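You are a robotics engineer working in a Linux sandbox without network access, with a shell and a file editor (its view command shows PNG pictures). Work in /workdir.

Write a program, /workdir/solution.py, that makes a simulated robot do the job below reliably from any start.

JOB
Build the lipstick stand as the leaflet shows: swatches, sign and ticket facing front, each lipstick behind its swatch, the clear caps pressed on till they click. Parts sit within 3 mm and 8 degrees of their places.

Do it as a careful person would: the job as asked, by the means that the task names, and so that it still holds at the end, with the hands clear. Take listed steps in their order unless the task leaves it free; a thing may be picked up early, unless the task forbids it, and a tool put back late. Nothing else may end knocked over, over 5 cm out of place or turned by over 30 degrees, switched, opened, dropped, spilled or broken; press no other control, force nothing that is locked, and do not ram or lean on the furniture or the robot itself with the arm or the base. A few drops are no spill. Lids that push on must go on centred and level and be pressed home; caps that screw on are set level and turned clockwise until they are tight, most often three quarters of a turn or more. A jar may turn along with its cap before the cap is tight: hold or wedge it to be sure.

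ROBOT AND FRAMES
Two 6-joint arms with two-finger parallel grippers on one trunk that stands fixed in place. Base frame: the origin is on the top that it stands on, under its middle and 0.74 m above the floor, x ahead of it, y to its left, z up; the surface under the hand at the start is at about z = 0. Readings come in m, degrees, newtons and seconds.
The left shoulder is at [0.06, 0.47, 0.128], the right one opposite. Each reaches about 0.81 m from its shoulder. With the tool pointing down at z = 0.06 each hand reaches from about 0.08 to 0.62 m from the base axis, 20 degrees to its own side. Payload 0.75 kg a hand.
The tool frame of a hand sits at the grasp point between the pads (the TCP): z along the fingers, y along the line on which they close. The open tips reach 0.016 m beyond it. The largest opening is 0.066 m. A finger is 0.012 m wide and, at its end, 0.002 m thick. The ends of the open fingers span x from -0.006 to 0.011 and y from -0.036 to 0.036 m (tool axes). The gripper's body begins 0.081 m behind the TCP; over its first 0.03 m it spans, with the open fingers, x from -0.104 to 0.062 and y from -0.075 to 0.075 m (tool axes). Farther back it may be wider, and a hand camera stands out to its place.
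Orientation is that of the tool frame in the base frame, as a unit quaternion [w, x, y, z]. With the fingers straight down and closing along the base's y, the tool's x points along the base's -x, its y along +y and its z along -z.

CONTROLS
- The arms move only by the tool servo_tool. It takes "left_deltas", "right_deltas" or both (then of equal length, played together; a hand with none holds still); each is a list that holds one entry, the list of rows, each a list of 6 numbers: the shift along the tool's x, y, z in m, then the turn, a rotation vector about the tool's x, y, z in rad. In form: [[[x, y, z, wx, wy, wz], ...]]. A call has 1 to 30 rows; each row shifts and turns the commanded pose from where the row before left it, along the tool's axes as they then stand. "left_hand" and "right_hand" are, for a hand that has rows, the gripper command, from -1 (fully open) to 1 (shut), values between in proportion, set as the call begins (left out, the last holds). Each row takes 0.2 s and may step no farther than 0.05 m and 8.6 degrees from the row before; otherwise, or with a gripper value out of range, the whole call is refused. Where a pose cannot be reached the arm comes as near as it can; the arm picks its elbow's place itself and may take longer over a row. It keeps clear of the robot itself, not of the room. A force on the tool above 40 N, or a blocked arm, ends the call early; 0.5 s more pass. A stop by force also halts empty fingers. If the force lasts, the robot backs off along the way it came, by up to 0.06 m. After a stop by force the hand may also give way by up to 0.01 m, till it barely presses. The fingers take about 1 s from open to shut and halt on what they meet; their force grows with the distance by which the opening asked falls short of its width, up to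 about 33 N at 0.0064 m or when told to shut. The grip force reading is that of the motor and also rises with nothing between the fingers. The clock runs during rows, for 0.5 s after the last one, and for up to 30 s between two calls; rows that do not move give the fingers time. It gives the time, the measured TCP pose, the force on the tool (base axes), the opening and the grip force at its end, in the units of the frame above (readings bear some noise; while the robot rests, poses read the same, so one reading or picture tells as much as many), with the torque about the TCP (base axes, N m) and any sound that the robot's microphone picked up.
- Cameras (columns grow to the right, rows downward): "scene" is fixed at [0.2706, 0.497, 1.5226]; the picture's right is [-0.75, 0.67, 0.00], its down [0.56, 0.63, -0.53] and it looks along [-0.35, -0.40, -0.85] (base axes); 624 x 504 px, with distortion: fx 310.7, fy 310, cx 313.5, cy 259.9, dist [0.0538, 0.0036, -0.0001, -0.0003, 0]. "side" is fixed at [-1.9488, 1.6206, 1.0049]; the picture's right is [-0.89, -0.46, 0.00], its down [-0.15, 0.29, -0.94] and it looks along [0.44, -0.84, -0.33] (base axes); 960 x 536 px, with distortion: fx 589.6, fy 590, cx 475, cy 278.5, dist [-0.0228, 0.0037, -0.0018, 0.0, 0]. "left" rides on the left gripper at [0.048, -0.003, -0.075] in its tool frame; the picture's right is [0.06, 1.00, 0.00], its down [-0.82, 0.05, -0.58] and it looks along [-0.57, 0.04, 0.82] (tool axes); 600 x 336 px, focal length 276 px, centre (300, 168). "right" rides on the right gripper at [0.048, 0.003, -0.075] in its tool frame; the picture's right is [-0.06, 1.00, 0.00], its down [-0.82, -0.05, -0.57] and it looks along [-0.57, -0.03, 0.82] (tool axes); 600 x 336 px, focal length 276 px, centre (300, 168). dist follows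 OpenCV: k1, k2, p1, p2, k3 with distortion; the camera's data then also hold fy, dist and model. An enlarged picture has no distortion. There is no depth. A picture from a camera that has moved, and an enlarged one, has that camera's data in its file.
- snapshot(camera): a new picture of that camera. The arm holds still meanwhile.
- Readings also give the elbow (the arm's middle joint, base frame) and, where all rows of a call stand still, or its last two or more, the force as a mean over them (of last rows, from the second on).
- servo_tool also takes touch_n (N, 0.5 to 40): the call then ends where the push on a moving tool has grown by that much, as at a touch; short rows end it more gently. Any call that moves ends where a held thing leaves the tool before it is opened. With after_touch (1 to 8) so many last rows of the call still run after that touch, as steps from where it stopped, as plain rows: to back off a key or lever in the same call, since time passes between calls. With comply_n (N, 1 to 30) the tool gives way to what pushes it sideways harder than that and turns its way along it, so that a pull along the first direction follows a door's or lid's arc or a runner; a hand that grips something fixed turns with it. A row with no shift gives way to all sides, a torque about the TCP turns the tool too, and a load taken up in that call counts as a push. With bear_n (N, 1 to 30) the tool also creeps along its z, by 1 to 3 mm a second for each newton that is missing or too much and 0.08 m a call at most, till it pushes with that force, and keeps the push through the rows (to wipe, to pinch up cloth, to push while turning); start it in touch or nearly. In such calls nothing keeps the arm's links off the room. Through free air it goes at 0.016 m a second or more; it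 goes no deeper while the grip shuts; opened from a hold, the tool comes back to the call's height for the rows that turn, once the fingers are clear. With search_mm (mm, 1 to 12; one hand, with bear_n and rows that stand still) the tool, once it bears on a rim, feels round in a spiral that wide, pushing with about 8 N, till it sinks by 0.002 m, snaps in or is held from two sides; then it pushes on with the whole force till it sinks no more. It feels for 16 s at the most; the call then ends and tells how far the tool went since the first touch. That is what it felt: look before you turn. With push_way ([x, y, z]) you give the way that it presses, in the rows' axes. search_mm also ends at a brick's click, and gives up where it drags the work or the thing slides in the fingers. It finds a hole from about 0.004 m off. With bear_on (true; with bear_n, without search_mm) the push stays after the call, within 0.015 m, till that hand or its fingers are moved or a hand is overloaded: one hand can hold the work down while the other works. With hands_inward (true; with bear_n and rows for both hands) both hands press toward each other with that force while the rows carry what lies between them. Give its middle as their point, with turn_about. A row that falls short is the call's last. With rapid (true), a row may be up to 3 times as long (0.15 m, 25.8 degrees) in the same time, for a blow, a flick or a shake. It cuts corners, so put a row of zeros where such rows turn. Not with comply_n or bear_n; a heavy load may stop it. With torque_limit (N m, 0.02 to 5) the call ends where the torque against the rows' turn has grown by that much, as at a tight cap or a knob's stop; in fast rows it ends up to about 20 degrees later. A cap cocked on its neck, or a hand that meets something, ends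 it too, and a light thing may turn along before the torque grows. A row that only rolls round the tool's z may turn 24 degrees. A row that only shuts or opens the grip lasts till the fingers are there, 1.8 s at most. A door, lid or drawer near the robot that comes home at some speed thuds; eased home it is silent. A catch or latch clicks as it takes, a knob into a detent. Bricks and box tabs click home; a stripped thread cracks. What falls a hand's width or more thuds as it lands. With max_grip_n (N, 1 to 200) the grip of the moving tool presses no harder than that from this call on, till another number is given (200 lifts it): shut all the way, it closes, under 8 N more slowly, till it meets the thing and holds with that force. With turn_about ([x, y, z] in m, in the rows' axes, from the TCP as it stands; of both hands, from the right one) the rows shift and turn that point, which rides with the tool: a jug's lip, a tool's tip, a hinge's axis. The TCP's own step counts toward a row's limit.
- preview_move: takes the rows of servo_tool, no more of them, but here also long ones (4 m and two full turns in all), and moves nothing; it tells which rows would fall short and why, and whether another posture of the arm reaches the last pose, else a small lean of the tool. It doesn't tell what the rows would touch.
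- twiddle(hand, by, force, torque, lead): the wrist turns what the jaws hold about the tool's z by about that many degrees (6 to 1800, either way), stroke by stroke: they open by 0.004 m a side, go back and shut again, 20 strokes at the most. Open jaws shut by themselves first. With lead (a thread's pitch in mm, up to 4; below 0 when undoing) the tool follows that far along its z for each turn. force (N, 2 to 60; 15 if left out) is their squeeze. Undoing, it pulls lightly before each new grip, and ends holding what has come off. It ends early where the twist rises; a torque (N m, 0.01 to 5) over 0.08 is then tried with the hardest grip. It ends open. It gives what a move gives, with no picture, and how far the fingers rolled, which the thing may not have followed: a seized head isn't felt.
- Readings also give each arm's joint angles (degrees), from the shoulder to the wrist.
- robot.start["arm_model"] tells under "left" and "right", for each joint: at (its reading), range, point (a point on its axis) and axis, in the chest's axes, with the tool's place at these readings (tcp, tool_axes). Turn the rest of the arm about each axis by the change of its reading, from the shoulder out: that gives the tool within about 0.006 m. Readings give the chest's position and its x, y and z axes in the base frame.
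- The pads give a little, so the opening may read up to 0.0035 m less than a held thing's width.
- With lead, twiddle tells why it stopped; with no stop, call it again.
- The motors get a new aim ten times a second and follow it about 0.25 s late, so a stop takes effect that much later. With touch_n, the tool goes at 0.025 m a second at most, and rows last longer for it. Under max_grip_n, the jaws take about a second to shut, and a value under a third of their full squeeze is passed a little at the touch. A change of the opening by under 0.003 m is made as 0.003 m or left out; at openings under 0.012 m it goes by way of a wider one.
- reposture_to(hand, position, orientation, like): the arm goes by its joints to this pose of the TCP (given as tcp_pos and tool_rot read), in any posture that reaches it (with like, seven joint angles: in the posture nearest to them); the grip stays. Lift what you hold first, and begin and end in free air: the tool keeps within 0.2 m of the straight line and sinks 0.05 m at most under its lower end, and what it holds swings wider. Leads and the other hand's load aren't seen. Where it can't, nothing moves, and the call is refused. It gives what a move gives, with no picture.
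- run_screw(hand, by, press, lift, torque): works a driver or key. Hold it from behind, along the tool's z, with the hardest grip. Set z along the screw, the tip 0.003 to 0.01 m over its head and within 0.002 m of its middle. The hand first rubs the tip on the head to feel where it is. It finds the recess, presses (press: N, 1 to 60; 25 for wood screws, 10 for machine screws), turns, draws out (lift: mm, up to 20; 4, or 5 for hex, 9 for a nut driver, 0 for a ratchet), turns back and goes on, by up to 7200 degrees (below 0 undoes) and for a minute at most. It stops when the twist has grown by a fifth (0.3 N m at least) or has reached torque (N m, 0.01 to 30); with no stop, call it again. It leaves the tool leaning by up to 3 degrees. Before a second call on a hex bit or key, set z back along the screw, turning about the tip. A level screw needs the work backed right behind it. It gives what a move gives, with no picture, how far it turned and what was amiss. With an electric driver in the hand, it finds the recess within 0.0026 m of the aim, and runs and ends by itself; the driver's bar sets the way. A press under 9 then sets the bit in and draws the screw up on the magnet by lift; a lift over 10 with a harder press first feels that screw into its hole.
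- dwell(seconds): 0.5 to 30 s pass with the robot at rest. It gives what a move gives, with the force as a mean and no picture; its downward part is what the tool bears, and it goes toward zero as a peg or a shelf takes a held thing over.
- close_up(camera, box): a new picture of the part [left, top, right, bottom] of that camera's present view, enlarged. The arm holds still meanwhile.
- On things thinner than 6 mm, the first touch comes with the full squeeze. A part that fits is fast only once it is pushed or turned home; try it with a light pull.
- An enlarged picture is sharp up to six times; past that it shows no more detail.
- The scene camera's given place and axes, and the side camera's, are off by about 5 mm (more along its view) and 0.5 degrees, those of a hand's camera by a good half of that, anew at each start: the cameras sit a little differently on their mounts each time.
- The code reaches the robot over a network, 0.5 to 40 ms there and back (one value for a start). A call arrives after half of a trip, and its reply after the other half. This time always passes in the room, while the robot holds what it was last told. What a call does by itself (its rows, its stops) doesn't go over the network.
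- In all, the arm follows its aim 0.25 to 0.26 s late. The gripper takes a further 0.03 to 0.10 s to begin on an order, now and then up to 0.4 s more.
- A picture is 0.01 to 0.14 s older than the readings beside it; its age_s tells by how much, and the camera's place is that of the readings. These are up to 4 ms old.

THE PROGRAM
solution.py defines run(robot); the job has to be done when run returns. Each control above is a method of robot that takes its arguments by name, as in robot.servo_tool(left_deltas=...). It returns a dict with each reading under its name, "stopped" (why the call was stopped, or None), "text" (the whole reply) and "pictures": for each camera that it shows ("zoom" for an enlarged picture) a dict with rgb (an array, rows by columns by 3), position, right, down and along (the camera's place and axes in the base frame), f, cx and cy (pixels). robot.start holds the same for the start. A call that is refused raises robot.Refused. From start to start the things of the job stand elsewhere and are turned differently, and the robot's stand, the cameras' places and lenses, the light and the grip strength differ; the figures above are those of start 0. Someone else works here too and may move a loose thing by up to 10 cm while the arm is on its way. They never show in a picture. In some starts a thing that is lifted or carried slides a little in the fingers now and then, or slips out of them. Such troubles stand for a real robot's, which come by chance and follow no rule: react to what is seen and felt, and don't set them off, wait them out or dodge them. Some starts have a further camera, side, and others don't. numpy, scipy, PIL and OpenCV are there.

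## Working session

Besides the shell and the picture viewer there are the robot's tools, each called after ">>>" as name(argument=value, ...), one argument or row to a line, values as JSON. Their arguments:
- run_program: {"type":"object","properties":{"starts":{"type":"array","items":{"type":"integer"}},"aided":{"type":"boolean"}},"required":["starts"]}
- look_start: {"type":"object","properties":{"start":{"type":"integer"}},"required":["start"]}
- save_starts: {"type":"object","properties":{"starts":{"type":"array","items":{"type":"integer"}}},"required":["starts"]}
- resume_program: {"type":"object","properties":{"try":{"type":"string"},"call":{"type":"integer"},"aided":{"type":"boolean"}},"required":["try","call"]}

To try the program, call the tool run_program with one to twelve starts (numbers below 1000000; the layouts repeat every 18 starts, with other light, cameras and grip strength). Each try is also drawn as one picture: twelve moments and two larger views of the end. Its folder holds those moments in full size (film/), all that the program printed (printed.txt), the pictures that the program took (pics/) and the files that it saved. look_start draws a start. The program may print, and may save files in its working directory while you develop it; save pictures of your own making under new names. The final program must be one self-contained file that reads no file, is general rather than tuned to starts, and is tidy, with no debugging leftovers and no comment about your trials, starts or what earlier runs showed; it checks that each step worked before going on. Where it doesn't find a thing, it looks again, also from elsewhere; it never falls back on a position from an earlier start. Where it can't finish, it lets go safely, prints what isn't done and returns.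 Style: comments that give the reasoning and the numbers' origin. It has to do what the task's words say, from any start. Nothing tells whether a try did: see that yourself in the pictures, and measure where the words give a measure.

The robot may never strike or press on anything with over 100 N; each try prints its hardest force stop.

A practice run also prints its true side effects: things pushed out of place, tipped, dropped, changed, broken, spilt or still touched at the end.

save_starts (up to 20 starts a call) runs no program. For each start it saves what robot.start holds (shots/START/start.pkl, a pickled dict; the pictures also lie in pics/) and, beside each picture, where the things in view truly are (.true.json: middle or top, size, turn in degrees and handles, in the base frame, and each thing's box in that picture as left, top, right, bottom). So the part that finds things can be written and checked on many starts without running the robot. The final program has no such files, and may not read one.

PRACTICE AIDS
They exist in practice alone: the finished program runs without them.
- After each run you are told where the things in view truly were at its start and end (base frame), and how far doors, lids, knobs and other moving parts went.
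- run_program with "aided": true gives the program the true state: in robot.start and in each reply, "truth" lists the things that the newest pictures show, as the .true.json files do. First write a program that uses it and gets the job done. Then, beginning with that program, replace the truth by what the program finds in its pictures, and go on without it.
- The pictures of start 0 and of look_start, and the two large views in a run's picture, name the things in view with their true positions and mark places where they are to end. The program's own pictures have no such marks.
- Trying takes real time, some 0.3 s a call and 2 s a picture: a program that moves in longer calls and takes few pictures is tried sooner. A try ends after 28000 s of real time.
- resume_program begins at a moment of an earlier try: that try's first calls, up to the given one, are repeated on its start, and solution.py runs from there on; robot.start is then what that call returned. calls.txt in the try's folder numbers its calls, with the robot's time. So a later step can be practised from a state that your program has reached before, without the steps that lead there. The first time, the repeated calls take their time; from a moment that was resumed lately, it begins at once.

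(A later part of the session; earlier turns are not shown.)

View /workdir/tmp/m.png

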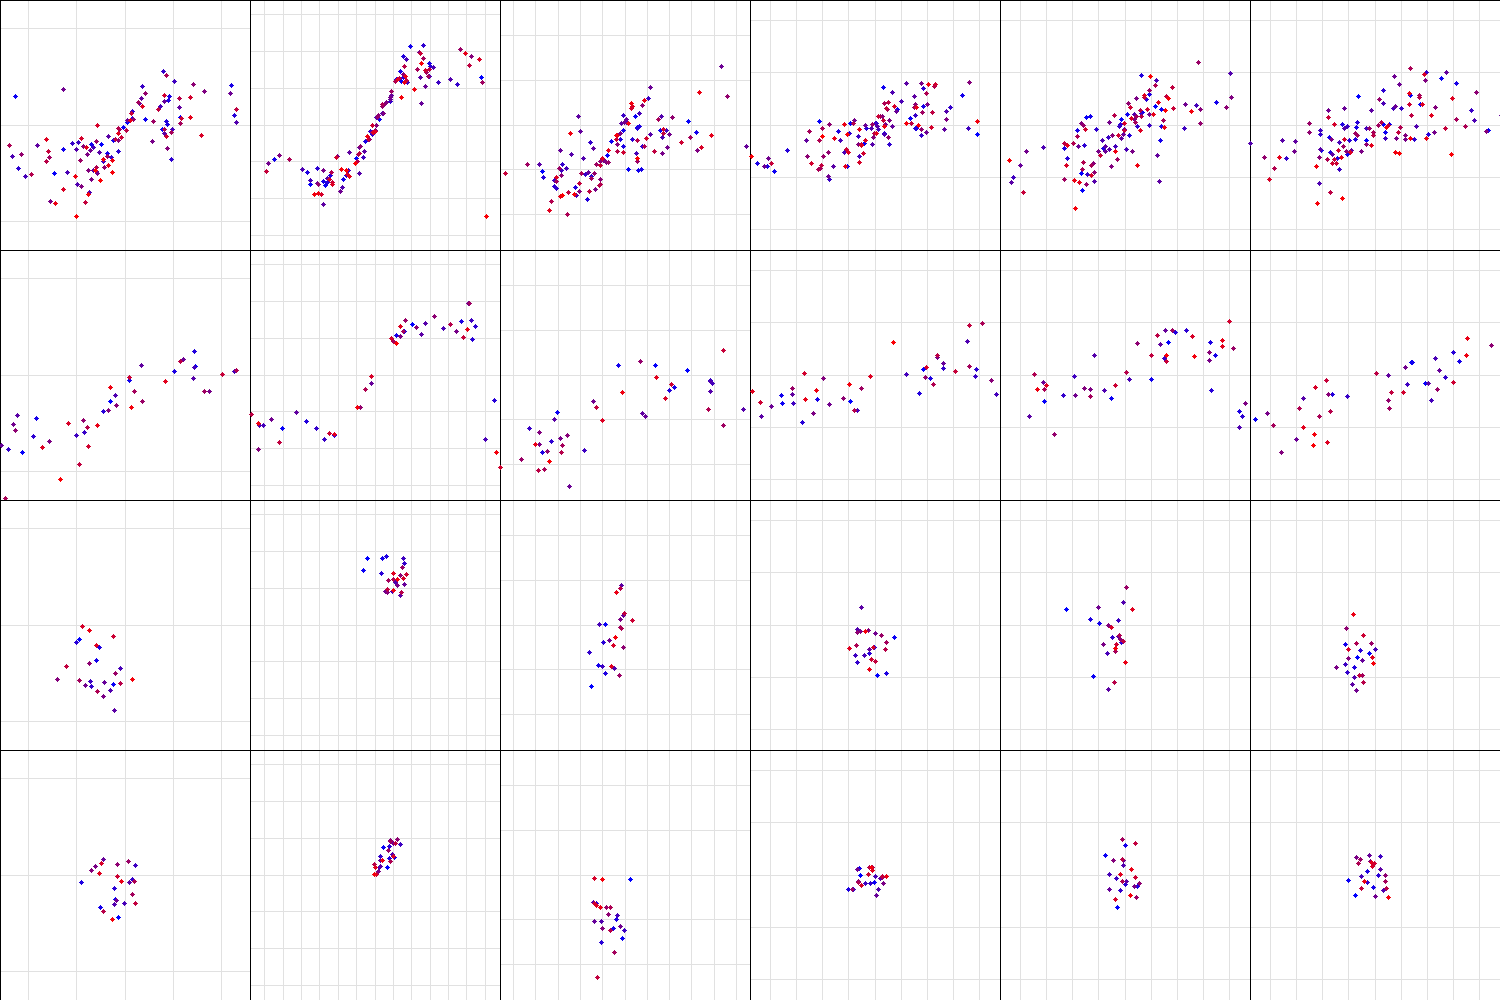

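```bash
cd /workdir && ls && wc -l src/*.py
```

```text
a1.py
a2.py
a3.py
build.py
dev.py
devwrap.py
explore.py
kin.py
mo.py
mont.py
old
pics
runs
shots
solution.py
src
start0
tmp
tools.py
x0.py
x1.py
x2.py
  150 src/a_base.py
  257 src/b_shapes.py
  339 src/c_filter.py
  229 src/d_motion.py
  133 src/e_cell.py
  216 src/g_job.py
 1324 total
```

```bash
cd /workdir && cat src/a_base.py src/b_shapes.py
```

```text
"""Builds the lipstick stand of the leaflet, step by step.

The arms are soft and their readings are degrees off, while the parts fit with under a millimetre
of play. So the program keeps one Kalman filter over the errors of both arms and the poses of all
parts, and feeds it by fitting the parts' edges to the pictures of the two hand cameras. Every
grip, and every insertion, is aimed from a picture taken just before it and checked after it.

Units are metres, radians inside formulas and degrees for joints and the named angles. Sizes of
the parts and of the gripper were measured on enlarged pictures of them.
"""
import functools
import itertools

import cv2
import numpy as np
from scipy.optimize import linear_sum_assignment
from scipy.sparse.csgraph import dijkstra
from scipy.spatial.transform import Rotation

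# ----------------------------------------------------------------------------------------------
# Poses and the arm's kinematics
# ----------------------------------------------------------------------------------------------
MM = 0.001
HANDS = ("left", "right")
UP = np.array([0.0, 0.0, 1.0])
DOWN = np.diag([-1.0, 1.0, -1.0])  # the tool pointing down, its camera toward the robot
norm = np.linalg.norm
inv = np.linalg.inv


def turn(axis, degrees):
    """Rotation matrix about x, y or z (0, 1, 2); for an array of angles, a stack of them."""
    a = np.radians(degrees)
    R = np.zeros(np.shape(a) + (3, 3))
    i, j = (axis + 1) % 3, (axis + 2) % 3
    R[..., axis, axis] = 1
    R[..., i, i] = R[..., j, j] = np.cos(a)
    R[..., j, i] = np.sin(a)
    R[..., i, j] = -np.sin(a)
    return R


def pose(p=(0, 0, 0), R=np.eye(3)):
    """A pose as a 4 x 4 matrix; for stacks of positions or rotations, a stack of them."""
    M = np.zeros(np.broadcast_shapes(np.shape(p)[:-1], R.shape[:-2]) + (4, 4))
    M[..., :3, :3], M[..., :3, 3], M[..., 3, 3] = R, p, 1
    return M


def nudge(step):
    """The pose of a step given as shift and rotation vector."""
    return pose(step[:3], Rotation.from_rotvec(step[3:]).as_matrix())


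def step_of(M):
    return np.r_[M[:3, 3], Rotation.from_matrix(M[:3, :3]).as_rotvec()]


def place(M, points):
    """Points of a pose's frame in the outer frame; a stack of poses gives a stack of point sets."""
    shift = M[:3, 3] if M.ndim == 2 else M[..., None, :3, 3]
    return np.asarray(points) @ np.swapaxes(M[..., :3, :3], -1, -2) + shift


def raised(M, height):
    return pose(np.multiply.outer(height, UP)) @ M


def unit(v):
    v = np.asarray(v, float)
    return v / np.maximum(norm(v, axis=-1, keepdims=True), 1e-12)


def heading(M):
    return np.degrees(np.arctan2(M[1, 0], M[0, 0]))


def lean(M):
    """Degrees between a pose's z axis and the vertical."""
    return np.degrees(np.arccos(np.clip(M[2, 2], -1, 1)))


def twists(M):
    """The motions (velocity at the base origin, spin) of six small steps along a pose's axes."""
    R = M[:3, :3]
    return np.block([[R, np.cross(M[:3, 3], R.T).T], [np.zeros((3, 3)), R]])


def rigid(position, axes):
    """A pose from rounded axes, given as rows."""
    return pose(position, Rotation.from_matrix(np.transpose(axes)).as_matrix())


# Link lengths as arm_model gives them. Joints here are waist, shoulder, elbow, forearm roll,
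# wrist bend and wrist roll, counted alike for both arms; base is the pose of the shoulder.
SHOULDER = {"left": pose((0.06, 0.47, 0.128)), "right": pose((0.06, -0.47, 0.128))}
UPPER_ARM, ELBOW_OFFSET, FOREARM, HAND = 0.3, 0.06, 0.3, 0.1997
JOINT_AXES = (2, 1, 1, 2, 1, 2)


def links(base, q):
    """Rotations and points of the six joints, and the TCP; q may be a stack of postures."""
    q = np.asarray(q, float)
    turns = [base[:3, :3]] + [turn(axis, q[..., i]) for i, axis in enumerate(JOINT_AXES)]
    Rs = list(itertools.accumulate(turns, np.matmul))[1:]
    shoulder = np.broadcast_to(base[:3, 3], q.shape[:-1] + (3,))
    elbow = shoulder + Rs[1] @ [ELBOW_OFFSET, 0, UPPER_ARM]
    wrist = elbow + Rs[2][..., 2] * FOREARM
    return Rs, [shoulder, shoulder, elbow, wrist, wrist, wrist], wrist + Rs[5][..., 2] * HAND


def forward(base, q):
    Rs, _, tcp = links(base, q)
    return pose(tcp, Rs[5])


def inverse(base, M):
    """Joint angles, elbow up, for a tool pose or a stack of them. Out of reach the arm is straight."""
    M = inv(base) @ M
    w = M[..., :3, 3] - M[..., :3, 2] * HAND
    upper, offset = np.hypot(UPPER_ARM, ELBOW_OFFSET), np.arctan2(ELBOW_OFFSET, UPPER_ARM)
    bend = np.arccos(np.clip(((w * w).sum(-1) - upper ** 2 - FOREARM ** 2) / (2 * upper * FOREARM), -1, 1))
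    rise = (np.arctan2(np.hypot(w[..., 0], w[..., 1]), w[..., 2]) - offset
            - np.arctan2(FOREARM * np.sin(bend), upper + FOREARM * np.cos(bend)))
    arm = np.degrees([np.arctan2(w[..., 1], w[..., 0]), rise, bend + offset])
    W = np.swapaxes(turn(2, arm[0]) @ turn(1, arm[1] + arm[2]), -1, -2) @ M[..., :3, :3]
    wrist = np.degrees([np.arctan2(W[..., 1, 2], W[..., 0, 2]), np.arccos(np.clip(W[..., 2, 2], -1, 1)),
                        np.arctan2(W[..., 2, 1], -W[..., 2, 0])])
    return np.stack([*arm, *wrist], -1)


def joint_twists(base, q):
    """The tool's motion for one degree of each joint, in the form of twists()."""
    Rs, points, _ = links(base, q)
    axes = np.array([R[:, a] for R, a in zip(Rs, JOINT_AXES)])
    return np.radians(np.hstack([np.cross(points, axes), axes]).T)


def point_motion(W, points):
    """How points move with the twists that are the columns of W: points by 3 by columns."""
    return W[:3] + np.swapaxes(np.cross(W[3:].T, np.asarray(points)[:, None]), 1, 2)


def joint_room(q):
    """Degrees that a posture has to spare. The bounds lie inside the joints' ranges and keep off the
    stretched elbow (11) and wrist (0); rolled far, the hand's large bracket nears the forearm."""
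    room = np.minimum(q - [-120, -70, 22, -130, 15, -168], [120, 66, 165, 130, 120, 168] - q).min(-1)
    return np.minimum(room, np.interp(np.abs(q[..., 5]), (80, 130), (120, 95)) - q[..., 4])


# ----------------------------------------------------------------------------------------------
# Shapes: solids for clearance and hiding, edges for finding and fitting
# ----------------------------------------------------------------------------------------------
# How an edge shows: as any change, as a dark outline, as a dark opening, as a faint fold.
ANY, DARK, HOLE, CREASE = range(4)
# The columns of an edge sample. A cylinder's flank is kept as a point on its axis and a radius.
POINT, TANGENT, FACE1, FACE2, KIND, NUMBER, RADIUS = slice(0, 3), slice(3, 6), slice(6, 9), slice(9, 12), 12, 13, 14


class Shape:
    """A rigid thing in its own frame. Sizes are passed in millimetres and kept in metres."""

    def __init__(self, clear=False):
        self.boxes, self.cylinders, self.clear = [], [], clear
        self.edges = np.zeros((0, 15))

    def add_edge(self, points, tangent, face1, face2, kind, radius=0):
        vectors = [np.broadcast_to(unit(v), points.shape) for v in (tangent, face1, face2)]
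        number = self.edges[-1, NUMBER] + 1 if len(self.edges) else 0
        rows = np.hstack([points * MM, *vectors, np.tile([kind, number, radius * MM], (len(points), 1))])
        self.edges = np.vstack([self.edges, rows])

    def line(self, a, b, face1, face2, kind=ANY, trim=1.5, radius=0):
        a, b = np.array(a, float), np.array(b, float)
        length = norm(b - a)
        trim = min(trim, 0.35 * length)
        along = np.linspace(trim, length - trim, int(np.clip(length / 2, 2, 50)))
        self.add_edge(a + along[:, None] * unit(b - a), b - a, face1, face2, kind, radius)

    def ring(self, centre, radius, face=UP, kind=ANY):
        """A circle round a vertical axis: a rim of a cylinder, or (HOLE) of an opening."""
        a = np.linspace(0, 2 * np.pi, 32, endpoint=False)
        for out in np.split(np.c_[np.cos(a), np.sin(a), 0 * a], 4):
            self.add_edge(centre + radius * out, np.cross(UP, out), face, -out if kind == HOLE else out, kind)

    def slot(self, x, y, z, width, length):
        corners = np.array([(-1, -1, 0), (1, -1, 0), (1, 1, 0), (-1, 1, 0)]) * [width / 2, length / 2, 0] + [x, y, z]
        for a, b in zip(corners, np.roll(corners, -1, 0)):
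            self.line(a, b, UP, np.cross(UP, b - a), HOLE)

    def prism(self, outline, axis, low, high, kind=ANY, trim=1.5):
        """The edges of an anticlockwise outline that is drawn out along an axis."""
        along = np.eye(3)[axis]
        corners = np.array(outline, float) @ np.eye(3)[[(axis + 1) % 3, (axis + 2) % 3]]
        sides = np.roll(corners, -1, 0) - corners
        normals = np.cross(sides, along)
        for k, corner in enumerate(corners):
            for level, face in ((low, -along), (high, along)):
                start = corner + level * along
                self.line(start, start + sides[k], face, normals[k], kind, trim)
            if trim < 2 and sides[k] @ normals[k - 1] < 0:  # a wide trim marks rounded corners
                self.line(corner + low * along, corner + high * along, normals[k - 1], normals[k], kind)

    def box(self, xs, ys, zs):
        self.boxes.append(np.array([xs, ys, zs], float).T * MM)
        return self

    def block(self, width, depth, low, high, kind=ANY, trim=1.5):
        x, y = width / 2, depth / 2
        self.prism([(-x, -y), (x, -y), (x, y), (-x, y)], 2, low, high, kind, trim)
        return self.box((-x, x), (-y, y), (low, high))

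    def cylinder(self, radius, low, high):
        self.cylinders.append((radius * MM, low * MM, high * MM))
        return self

    def flanks(self, radius, low, high):
        for side in (-1, 1):
            self.line((0, 0, low), (0, 0, high), 0 * UP, 0 * UP, radius=side * radius)

    def seen_from(self, eye, edges):
        """For an eye in the shape's frame, or a column of eyes: where those edge samples lie, which
        of them face it, and which are mere folds between two faces that it both sees."""
        sight = eye - edges[:, POINT]
        radius, across = edges[:, RADIUS], np.maximum(norm(sight[..., :2], axis=-1), 1e-6)
        out, share = sight * [1, 1, 0] / across[..., None], np.clip(radius / across, -1, 1)[..., None]
        points = edges[:, POINT] + radius[:, None] * (share * out + np.sqrt(1 - share ** 2) * np.cross(UP, out))
        front1, front2 = ((unit(sight) * edges[:, face]).sum(-1) > 0.03 for face in (FACE1, FACE2))
        hole = edges[:, KIND] == HOLE
        facing = np.where(radius != 0, across > 2 * np.abs(radius), front1 | (front2 & ~hole))
        return points, facing, front1 & front2 & ~hole

    def distance(self, points):
        """Signed distance of points from the solids."""
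        gaps = [np.maximum(low - points, points - high) for low, high in self.boxes]
        for radius, low, high in self.cylinders:
            z = points[..., 2]
            gaps.append(np.stack([norm(points[..., :2], axis=-1) - radius, low - z, z - high], -1))
        return np.min([norm(np.maximum(g, 0), axis=-1) + np.minimum(g.max(-1), 0) for g in gaps], 0)

    def hides(self, eye, points, grow):
        """Which points lie behind the solids, grown by that much, as seen from the eye."""
        ray = points - eye + 1e-12
        hidden = np.zeros(ray.shape[:-1], bool)
        for low, high in self.boxes:
            t0, t1 = (low - grow - eye) / ray, (high + grow - eye) / ray
            hidden |= np.maximum(np.minimum(t0, t1).max(-1), 0) < np.minimum(np.maximum(t0, t1).min(-1), 1)
        for radius, low, high in self.cylinders:
            a, b, c = ((u * v)[..., :2].sum(-1) for u, v in ((ray, ray), (ray, eye), (eye, eye)))
            half = np.sqrt(np.maximum(b * b - a * (c - (radius + grow) ** 2), 0))
            t0, t1 = (low - grow - eye[..., 2]) / ray[..., 2], (high + grow - eye[..., 2]) / ray[..., 2]
            enter = np.maximum((-b - half) / a, np.minimum(t0, t1))
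            leave = np.minimum((-b + half) / a, np.maximum(t0, t1))
            hidden |= np.maximum(enter, 0) < np.minimum(leave, 1)
        return hidden

    def pieces(self):
        """The corner points of each solid."""
        around = turn(2, np.arange(0, 360, 30))[:, :, 0]
        return ([np.array(list(itertools.product(*box.T))) for box in self.boxes]
                + [np.vstack([r * around + low * UP, r * around + high * UP]) for r, low, high in self.cylinders])

    def corners(self):
        return np.vstack(self.pieces())

    def bounds(self):
        return self.corners.min(0), self.corners.max(0)

    def skin(self):
        """Points on the shape, close enough together to stand for it in a test of clearance."""
        straight = self.edges[(self.edges[:, KIND] != HOLE) & (self.edges[:, RADIUS] == 0), POINT]
        return np.vstack([self.corners, straight[::len(straight) // 70 + 1]])


# A part's frame has x to the right, y to the back and z up as the stand is seen from the front.
PLINTH_TOP, PANEL_X, PANEL_Y, TICKET_Y, CUP_X, CUP_Y = 22, 85, 25, -66, 75, -58.5
LOW_STEP, HIGH_STEP, NOTCH = (0, -34, 16), (0, 8, 56), (0, 41.5, 90)  # on a panel, from its shoulder
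HOLE_PITCH, HOLE_FLOOR, COLLAR = 45, 4, 32  # in a bar, and the height of a lipstick's case
RACK_TOP = 18


def plinth_shape():
    s = Shape().block(220, 170, 2, PLINTH_TOP, DARK, trim=6)
    for side in (-1, 1):
        s.slot(side * PANEL_X, PANEL_Y, PLINTH_TOP, 6.9, 81)
        s.ring((side * CUP_X, CUP_Y, PLINTH_TOP), 18.8, kind=HOLE)
    s.slot(0, TICKET_Y, PLINTH_TOP, 71.5, 4.4)
    return s


def panel_shape():
    """The origin is on the shoulder, over the middle of the tenon."""
    s = Shape()
    s.prism([(-55, 0), (-40, 0), (-40, -14), (40, -14), (40, 0), (55, 0), (55, 110), (43.7, 110), (43.7, 90),
             (39.3, 90), (39.3, 110), (29, 110), (29, 56), (16, 56), (16, 70.5), (0, 70.5), (0, 56), (-13, 56),
             (-13, 16), (-26, 16), (-26, 30.5), (-42, 30.5), (-42, 16), (-55, 16)], 0, -3, 3)
    for ys, zs in (((-40, 40), (-14, 16)), ((-55, 55), (0, 16)), ((-42, -26), (0, 30.5)), ((-13, 55), (0, 56)),
                   ((0, 16), (0, 70.5)), ((29, 55), (0, 110))):
        s.box((-3, 3), ys, zs)
    return s


def bar_shape():
    s = Shape().block(200, 38, 0, 16, trim=4)
    for k in (-1, 0, 1):  # both edges of each hole's chamfer show
        s.ring((k * HOLE_PITCH, 0, 16), 12, kind=HOLE)
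        s.ring((k * HOLE_PITCH, 0, 15), 11, kind=HOLE)
    for side in (-1, 1):
        s.slot(side * PANEL_X, 0, 15.6, 7.7, 17.8)
    return s


def lipstick_shape():
    s = Shape().cylinder(10, 0, COLLAR).cylinder(8, COLLAR, 48).cylinder(6, 48, 68)
    for radius, low, high in ((10, 0, COLLAR), (8, COLLAR + 2, 48), (6, 50, 59)):
        s.flanks(radius, low, high)
    s.ring((0, 0, 0), 10, -UP)
    s.ring((0, 0, COLLAR), 10)
    s.ring((0, 0, 48), 8)
    return s


def cap_shape():
    s = Shape(clear=True).cylinder(10.5, 0, 43)
    for radius, top in ((10.5, 43), (8.5, 41)):  # the bore shows more strongly than the outside
        s.flanks(radius, 0, top)
        s.ring((0, 0, 0), radius, -UP)
        s.ring((0, 0, top), radius)
    return s


def cup_shape():
    s = Shape().cylinder(17.8, 0, 42)
    s.flanks(17.8, 0, 42)
    s.ring((0, 0, 0), 17.8, -UP)
    s.ring((0, 0, 42), 17.8)
    s.ring((0, 0, 41.5), 15, kind=HOLE)
    return s


PLINTH, PANEL, BAR = plinth_shape(), panel_shape(), bar_shape()
LIPSTICK, CAP, CUP = lipstick_shape(), cap_shape(), cup_shape()
SIGN, TICKET = Shape().block(200, 3, 0, 85, trim=6), Shape().block(70, 3, 0, 40)

PINCH = np.array([3, 0, 10]) * MM  # the fingers touch with their last 12 mm; this is the middle of that
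# The edges of a finger that its own camera sees against the room: the near outer edge, the tip of
# the inner face and that face's far edge, each with its outward side. y counts from the inner face.
FINGER_EDGES = (((8.3, 1.9, 15.6), (14, 13.9, -12.4), (1, 0, 1)),
                ((8.3, 0, 15.6), (-1.5, 0, 15.7), (0, -1, 0)),
                ((-1.5, 0, 15.7), (-19.5, 5, -33.9), (0, -1, 0)))
# Convex pieces of a finger (blade, knuckle, root), as sections: z, x from, x to, y from, y to.
FINGER_PIECES = (((16.2, -2, 8.5, 0, 1.8), (-35, -18.5, 21, 4, 16.5)),
                 ((-27, 12, 22, 3, 15), (-36, 12, 27.5, 3, 18), (-46, 8, 27, 3, 18)),
                 ((-35, -18.5, 21, 4, 16.5), (-52, -22, 22, 4, 40), (-62, -22, 22, 4, 40)))
# Sections that enclose the whole finger, and balls (x, y, z, radius) that enclose the rest of the
# hand: rail, camera, the large bracket opposite it, motor and wrist.
FINGER_HULL = np.array([(-81, -22, 22, 0, 22), (-60, -22, 27, 4, 19), (-35, -20, 27.5, 4, 18),
                        (-12, -12, 16, 2, 13), (16, -2, 8.5, 0, 2)])
HAND_BALLS = MM * np.array([(x, y, -98, 18) for x in (-9, 9) for y in range(-60, 61, 20)]
                           + [(49, 0, -84, 17), (34, 0, -96, 14), (-84, -12, -126, 27), (-84, 12, -126, 27),
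                              (-48, 0, -135, 24), (0, 0, -130, 33), (0, 0, -165, 35), (0, 0, -200, 42)])


def finger_shape(width):
    s = Shape()
    for side in (-1, 1):
        mirror, half = np.array([1, side, 1]), np.array([0, width / MM / 2, 0])
        for a, b, out in FINGER_EDGES:
            a, b, out = (a + half) * mirror, (b + half) * mirror, out * mirror
            for start, end in ((a, (a + b) / 2), ((a + b) / 2, b)):
                s.line(start, end, out, out, DARK, trim=1)
    return s


def finger_sections(levels):
    return zip(levels, *(np.interp(levels, FINGER_HULL[:, 0], column) for column in FINGER_HULL.T[1:]))


def hand_shape(width):
    """The hand as solids, for the other arm to keep off and to look past."""
    s = Shape().box((-27, 27), (-78, 78), (-116, -81)).box((27, 66), (-17, 17), (-110, -67))
    s.box((-111, 0), (-39, 39), (-160, -99)).cylinder(42, -240, -110)
    sections, half = list(finger_sections((16, 9, 1, -9, -21, -36, -81))), width / MM / 2
    for (top, _, _, inner, _), (bottom, x0, x1, _, outer) in zip(sections, sections[1:]):
        s.box((x0, x1), (half + inner, half + outer), (bottom, top))
        s.box((x0, x1), (-half - outer, -half - inner), (bottom, top))
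    return s


def finger_pieces(width):
    """The corner points of each convex piece of both fingers, in the tool frame."""
    return [np.array([(x * MM, side * (y * MM + width / 2), z * MM)
                      for z, x0, x1, y0, y1 in piece for x in (x0, x1) for y in (y0, y1)])
            for side in (-1, 1) for piece in FINGER_PIECES]


def finger_points(width):
    """Points over the surface of both fingers, in the tool frame."""
    sections = finger_sections((16, 11, 5, -2, -10, -19, -29, -40, -52, -66))
    one = MM * np.array([(x, y, z) for z, x0, x1, y0, y1 in sections
                         for x in np.linspace(x0, x1, 4) for y in (y0, y1)]) + [0, width / 2, 0]
    return np.vstack([one, one * [1, -1, 1]])
```

```bash
cd /workdir && cat src/c_filter.py
```

```text
# ----------------------------------------------------------------------------------------------
# The filter: what is known of the arms' errors and the parts' poses
# ----------------------------------------------------------------------------------------------
def spread(shift_mm, turn_degrees):
    """Standard deviations of a pose, as six numbers."""
    return np.r_[np.ones(3) * shift_mm * MM, np.radians(np.ones(3) * turn_degrees)]


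class Filter:
    """One covariance over blocks of unknowns; each block keeps its own estimate and takes steps."""

    def __init__(self):
        self.P = np.zeros((0, 0))
        self.blocks = []

    def add(self, block, sigma):
        n, k = len(self.P), len(sigma)
        block.index = slice(n, n + k)
        self.P = np.pad(self.P, (0, k))
        self.blocks.append(block)
        self.forget(block.index, sigma)

    def forget(self, index, sigma):
        self.P[index, :] = self.P[:, index] = 0
        self.P[index, index] = np.diag(np.square(sigma))

    def columns(self, index, values):
        W = np.zeros((6, len(self.P)))
        W[:, index] = values
        return W

    def step(self, dx):
        for block in self.blocks:
            block.step(dx[block.index])

    def whiten(self, W):
        """For a motion W dx: L and K with motion = L z and dx = K z, z being standard normal."""
        values, vectors = np.linalg.eigh(W @ self.P @ W.T)
        root = np.sqrt(np.maximum(values, 1e-14))
        return vectors * root, self.P @ W.T @ vectors / root

    def narrow(self, K, information):
        self.P -= K @ (np.eye(6) - inv(np.eye(6) + information)) @ K.T
        self.P = (self.P + self.P.T) / 2

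    def between(self, a, b):
        """The covariance of one frame's pose against another's, as a twist."""
        W = a.motion() - b.motion()
        return W @ self.P @ W.T

    def save(self):
        return self.P.copy(), [(block, dict(vars(block))) for block in self.blocks]

    def restore(self, saved):
        self.P, self.blocks = saved[0].copy(), [block for block, _ in saved[1]]
        for block, state in saved[1]:
            vars(block).update(state)


def doubt(covariance, points):
    """The largest level standard deviation among points, for a twist's covariance or a stack of them."""
    J = point_motion(np.eye(6), points)[:, :2]
    return np.sqrt(np.einsum("pai,...ij,paj->...p", J, covariance, J).max(-1))


class Frame:
    """A pose that rides on a parent: a part on the table, on the stand or in a hand, or a camera."""

    def __init__(self, filter_, local, sigma, parent=None):
        self.filter, self.local, self.parent = filter_, local, parent
        filter_.add(self, sigma)

    def step(self, dx):
        if dx.any():
            self.local = self.local @ nudge(dx)

    def pose(self):
        return self.local if self.parent is None else self.parent.pose() @ self.local

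    def motion(self):
        """How the frame moves with each unknown of the filter."""
        W = self.filter.columns(self.index, twists(self.pose()))
        return W if self.parent is None else W + self.parent.motion()

    def put(self, local, sigma, parent=None):
        """Starts the estimate afresh."""
        self.local, self.parent = local, parent
        self.filter.forget(self.index, sigma)

    def loosen(self, sigma, about=None):
        """Allows for a small unseen move, along the frame's own axes or those of another pose."""
        A = np.diag(sigma) if about is None else np.linalg.solve(twists(self.pose()), twists(about)) * sigma
        self.filter.P[self.index, self.index] += A @ A.T

    def hand_to(self, parent, relabel=np.eye(4)):
        """Lets the frame ride on another parent, keeping what is known of its place. A part that
        looks alike when turned may have its axes relabelled by such a turn."""
        world, W = self.pose() @ relabel, self.motion()
        if parent is not None:
            W = W - parent.motion()
        F = np.eye(len(self.filter.P))
        F[self.index] = np.linalg.solve(twists(world), W)
        self.filter.P = F @ self.filter.P @ F.T
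        self.local, self.parent = (world if parent is None else inv(parent.pose()) @ world), parent


class Part(Frame):
    """A part of the stand. Below the height sunk it is hidden in the rack that it comes in."""

    def __init__(self, filter_, name, shape, local, sigma, sunk=-1.0):
        super().__init__(filter_, local, sigma)
        self.name, self.shape, self.sunk = name, shape, sunk


def tool_reading(reply, hand):
    return pose(reply[hand + "_tcp_pos"], Rotation.from_quat(np.roll(reply[hand + "_tool_rot"], -1)).as_matrix())


def camera_reading(data):
    return rigid(data["position"], [data["right"], data["down"], data["along"]])


class Tool:
    """The true pose of a hand. It differs from the reading as if each joint's zero were off by
    degrees and the shoulder by millimetres; what is left, the slop, changes as the joints turn."""
    ZERO, SLOP = np.array([1.5, 1.5, 1.5, 3.0, 2.0, 5.0]), np.full(6, 0.06)

    def __init__(self, filter_, hand, start):
        self.filter, self.hand, self.errors = filter_, hand, np.zeros(12)
        self.q, self.width = inverse(SHOULDER[hand], tool_reading(start, hand)), start[hand + "_width"]
        filter_.add(self, np.r_[self.ZERO, self.SLOP])
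        self.stand = Frame(filter_, SHOULDER[hand], spread(5, 0.5))
        self.lens = start["pictures"][hand]
        self.mount = inv(tool_reading(start, hand)) @ camera_reading(start["pictures"][hand])
        self.camera = Frame(filter_, self.mount, spread((2.5, 2.5, 4.5), 0.4), self)

    def step(self, dx):
        self.errors = self.errors + dx

    def true_joints(self, q=None):
        return (self.q if q is None else q) + self.errors[:6] + self.errors[6:]

    def pose(self, q=None):
        return forward(self.stand.local, self.true_joints(q))

    def motion(self, q=None):
        J = joint_twists(self.stand.local, self.true_joints(q))
        return self.filter.columns(self.index, np.hstack([J, J])) + self.stand.motion()

    def joints_for(self, M):
        """What the motors read when the tool truly has that pose."""
        return inverse(self.stand.local, M) - self.true_joints(0)

    def note(self, reading):
        q = inverse(SHOULDER[self.hand], reading)
        keep = np.exp(-np.abs(q - self.q) / 10)
        P, slop = self.filter.P, slice(self.index.stop - 6, self.index.stop)
        P[slop] *= keep[:, None]
        P[:, slop] *= keep
        P[slop, slop] += np.diag(self.SLOP ** 2 * (1 - keep ** 2))
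        self.q, self.errors = q, self.errors * np.r_[np.ones(6), keep]


# ----------------------------------------------------------------------------------------------
# Fitting edges to a picture
# ----------------------------------------------------------------------------------------------
def in_sight(eyes, points, edges, part, solids):
    """Which edge samples of a part no solid hides. Solids are triples of owner, shape and pose."""
    free = points[..., 2] > part.sunk
    for owner, shape, M in solids:
        if not shape.clear:
            back = inv(M)
            hidden = shape.hides(place(back, eyes), place(back, points), -0.3 * MM if owner is part else MM)
            free &= ~hidden | ((edges[:, KIND] == HOLE) & (owner is part))
    return free


class Picture:
    """A picture of a hand camera. Its pose follows what the filter learns later about the arm."""

    def __init__(self, data, tool, fixed_solids=()):
        self.rgb = data["rgb"].astype(np.float32)
        self.f, self.centre = data["f"], np.array([data["cx"], data["cy"]])
        self.size = np.array(self.rgb.shape[1::-1])
        self.tool, self.q, self.width, self.fixed_solids = tool, tool.q, tool.width, list(fixed_solids)
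        self.mask_fingers()

    def mask_fingers(self):
        self.fingers = np.zeros(self.rgb.shape[:2], np.uint8)
        for piece in finger_pieces(self.width):
            hull = cv2.convexHull(self.project(piece, self.tool.camera.local).astype(np.int32))
            cv2.fillConvexPoly(self.fingers, hull, 1)
        self.fingers = cv2.dilate(self.fingers, np.ones((2 * int(self.f / 110) + 3,) * 2, np.uint8))

    def pose(self):
        return self.tool.pose(self.q) @ self.tool.camera.local

    def motion(self):
        return self.tool.motion(self.q) + self.tool.filter.columns(self.tool.camera.index, twists(self.pose()))

    def project(self, points, camera=None):
        Y = place(inv(self.pose() if camera is None else camera), points)
        return self.f * Y[..., :2] / np.maximum(Y[..., 2:], 0.01) + self.centre

    def lookup(self, image, pixels, outside=0):
        """The image's values at a table of pixel places."""
        p = np.clip(pixels - 0.5, -9, 9999).astype(np.float32)
        return cv2.remap(image, p[..., 0], p[..., 1], cv2.INTER_LINEAR, borderValue=(outside,) * 3)

    def shows(self, pixels):
        """Which of a table of pixel places are inside the picture and clear of the fingers."""
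        return self.lookup(self.fingers, pixels, 1) == 0

    def edge_strength(self, pixels, normals, kinds, reach):
        """Across each edge sample: offsets, the contrast there, and how much it counts as that edge."""
        offsets = np.arange(-reach - 1, reach + 1.1, 0.5)
        line = pixels[:, None] + offsets[:, None] * normals[:, None]
        along = (normals[:, ::-1] * [1, -1])[:, None]
        colour = np.mean([self.lookup(self.rgb, line + k * along) for k in (-2, -1, 0, 1, 2)], 0)
        change = colour[:, 4:] - colour[:, :-4]
        grey = change.mean(-1)
        contrast = np.sqrt(grey ** 2 + 2 * ((change - grey[..., None]) ** 2).mean(-1))
        contrast = np.where((kinds == DARK)[:, None], grey, np.where((kinds == HOLE)[:, None], -grey, contrast))
        # Noise and shading grow with the brightness, so contrast counts relative to it.
        relative = np.maximum(contrast, 0) / (0.05 * np.minimum(colour[:, 4:], colour[:, :-4]).mean(-1) + 2)
        peak = np.zeros_like(contrast, bool)
        peak[:, 1:-1] = (contrast[:, 1:-1] >= contrast[:, :-2]) & (contrast[:, 1:-1] > contrast[:, 2:])
        inside = ((line > 3) & (line < self.size - 3)).all(-1)[:, 2:-2]
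        return offsets[2:-2], contrast, peak * inside * relative ** 2 / (relative ** 2 + 2), line[:, 2:-2]


class EdgeFit:
    """Fits the edges of a part, or of the camera's own fingers, to one picture, within what the
    filter holds possible."""

    def __init__(self, picture, frame, solids=()):
        self.picture, self.frame, self.filter = picture, frame, frame.filter
        self.own_fingers = frame is picture.tool
        M, eye = frame.pose(), picture.pose()[:3, 3]
        if self.own_fingers:
            self.samples = finger_shape(picture.width).edges
        else:
            edges = frame.shape.edges.copy()
            edges[:, POINT], facing, crease = frame.shape.seen_from(place(inv(M), eye), edges)
            edges[crease, KIND] = CREASE
            points = place(M, edges[:, POINT])
            facing &= picture.shows(picture.project(points)[None])[0]
            if facing.any():
                facing &= in_sight(eye, points, edges, frame, [*solids, *picture.fixed_solids])
            self.samples = edges[facing]
        self.outline = self.samples[:, KIND] != CREASE
        self.seen, self.support, self.z = self.outline.sum() >= 12, 0.0, np.zeros(6)

    def linearise(self):
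        """Pixels and outward normals of the samples, and their shift in pixels per unit of z."""
        picture, s, M = self.picture, self.samples, self.frame.pose()
        C = picture.pose()
        X = place(M, s[:, POINT])
        pixels = picture.project(X, C)
        tangent = unit(picture.project(X + 1e-4 * s[:, TANGENT] @ M[:3, :3].T, C) - pixels)
        normals = tangent[:, ::-1] * [1, -1]
        Y = place(inv(C), X)
        self.scale = picture.f / Y[:, 2]
        grad = (self.scale[:, None] * np.c_[normals, -(normals * Y[:, :2]).sum(1) / Y[:, 2]]) @ C[:3, :3].T
        out = (s[:, FACE2] + s[:, FACE1] * (s[:, KIND, None] != HOLE)) @ M[:3, :3].T
        sign = np.where((grad * out).sum(1) < 0, -1.0, 1.0)[:, None]
        return pixels, normals * sign, np.hstack([grad, np.cross(X, grad)]) * sign @ self.L

    def profiles(self, reach):
        pixels, normals, J = self.linearise()
        offsets, contrast, merit, line = self.picture.edge_strength(pixels, normals, self.samples[:, KIND], reach)
        if not self.own_fingers:
            merit = merit * self.picture.shows(line)
        return J, offsets, contrast, merit.astype(np.float32)

    def move_to(self, z):
        self.filter.step(self.K @ (z - self.z))
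        self.z = z

    def search(self):
        """Finds the pose at which most outline samples meet an edge, by ever closer random draws."""
        wander = norm(self.linearise()[2], axis=1).max()
        reach = int(np.clip(3.5 * wander, 3, 80))
        J, offsets, _, merit = self.profiles(reach)
        keep = np.flatnonzero(self.outline)
        keep = keep[::len(keep) // 150 + 1]
        J, merit, rng = J[keep], merit[keep], np.random.default_rng(0)
        draws, blur = self.z + 1.2 * rng.standard_normal((1500, 6)), max(0.45 * min(wander, 20), 0.7)
        while True:
            bell = np.exp(-0.5 * (np.arange(-int(6 * blur), int(6 * blur) + 1) / (2 * blur)) ** 2)
            padded = np.pad(merit, ((0, 0), (len(bell) // 2,) * 2))
            near = functools.reduce(np.maximum, (b * padded[:, k:k + len(offsets)] for k, b in enumerate(bell)))
            near[:, [0, -1]] = 0
            at = np.clip(np.rint(2 * ((draws - self.z) @ J.T + reach)).astype(int), 0, len(offsets) - 1)
            score = near[np.arange(len(J)), at].mean(1) - 0.002 * (draws ** 2).sum(1)
            best = draws[np.argsort(-score)[:40]]
            if blur <= 0.7:
                return self.move_to(best[0])
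            blur = max(0.75 * blur, 0.7)
            jitter = np.linalg.cholesky(inv(2 * np.eye(6) + J.T @ J / len(J) / blur ** 2 * 3))
            draws = np.vstack([best, np.repeat(best, 25, 0) + rng.standard_normal((1000, 6)) @ jitter.T])

    def refine(self, reach):
        """Least squares on the nearest edges; returns the information that they give on z."""
        J, offsets, contrast, merit = self.profiles(reach + 1)
        k = np.clip((merit * np.exp(-0.5 * (offsets / reach * 1.5) ** 2)).argmax(1), 1, len(offsets) - 2)
        i = np.arange(len(k))
        a, b, c = contrast[i, k - 1], contrast[i, k], contrast[i, k + 1]
        found = offsets[k] + 0.25 * np.clip((a - c) / np.minimum(a - 2 * b + c, -1e-6), -2, 2)
        merit, numbers = merit[i, k], self.samples[:, NUMBER].astype(int)
        # The samples of one edge share an error (bevels, blur) of about 0.15 mm and 0.2 px.
        shared = (0.2 + 0.15 * MM * self.scale) * np.where(self.outline, 1, 2)
        variance = 0.3 ** 2 + np.bincount(numbers)[numbers] * shared ** 2
        width, z = shared + 0.15 * reach, self.z
        for _ in range(8):
            miss = found - J @ (z - self.z)
            weight = merit * (merit > 0.15) / variance / (1 + (miss / (1.5 * width)) ** 2) ** 2
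            information = J.T @ (J * weight[:, None])
            z = z + np.linalg.solve(information + np.eye(6), J.T @ (weight * miss) - z)
        self.move_to(z)
        self.agrees = (np.abs(miss) < 2 * width) & (merit > 0.2)
        self.support = self.agrees[self.outline].mean()
        return information

    def run(self, least=0.5):
        """True, with the filter updated, if that share of the outline lies on edges."""
        if not self.seen:
            return False
        saved = self.filter.save()
        self.L, self.K = self.filter.whiten(self.frame.motion() - self.picture.motion())
        self.search()
        for reach in (4, 2, 2):
            information = self.refine(int(reach * max(1, self.scale.mean() * 0.3 * MM)))
        if self.support < least or norm(self.z) > 6:
            self.filter.restore(saved)
            return False
        self.filter.narrow(self.K, information)
        return True
```

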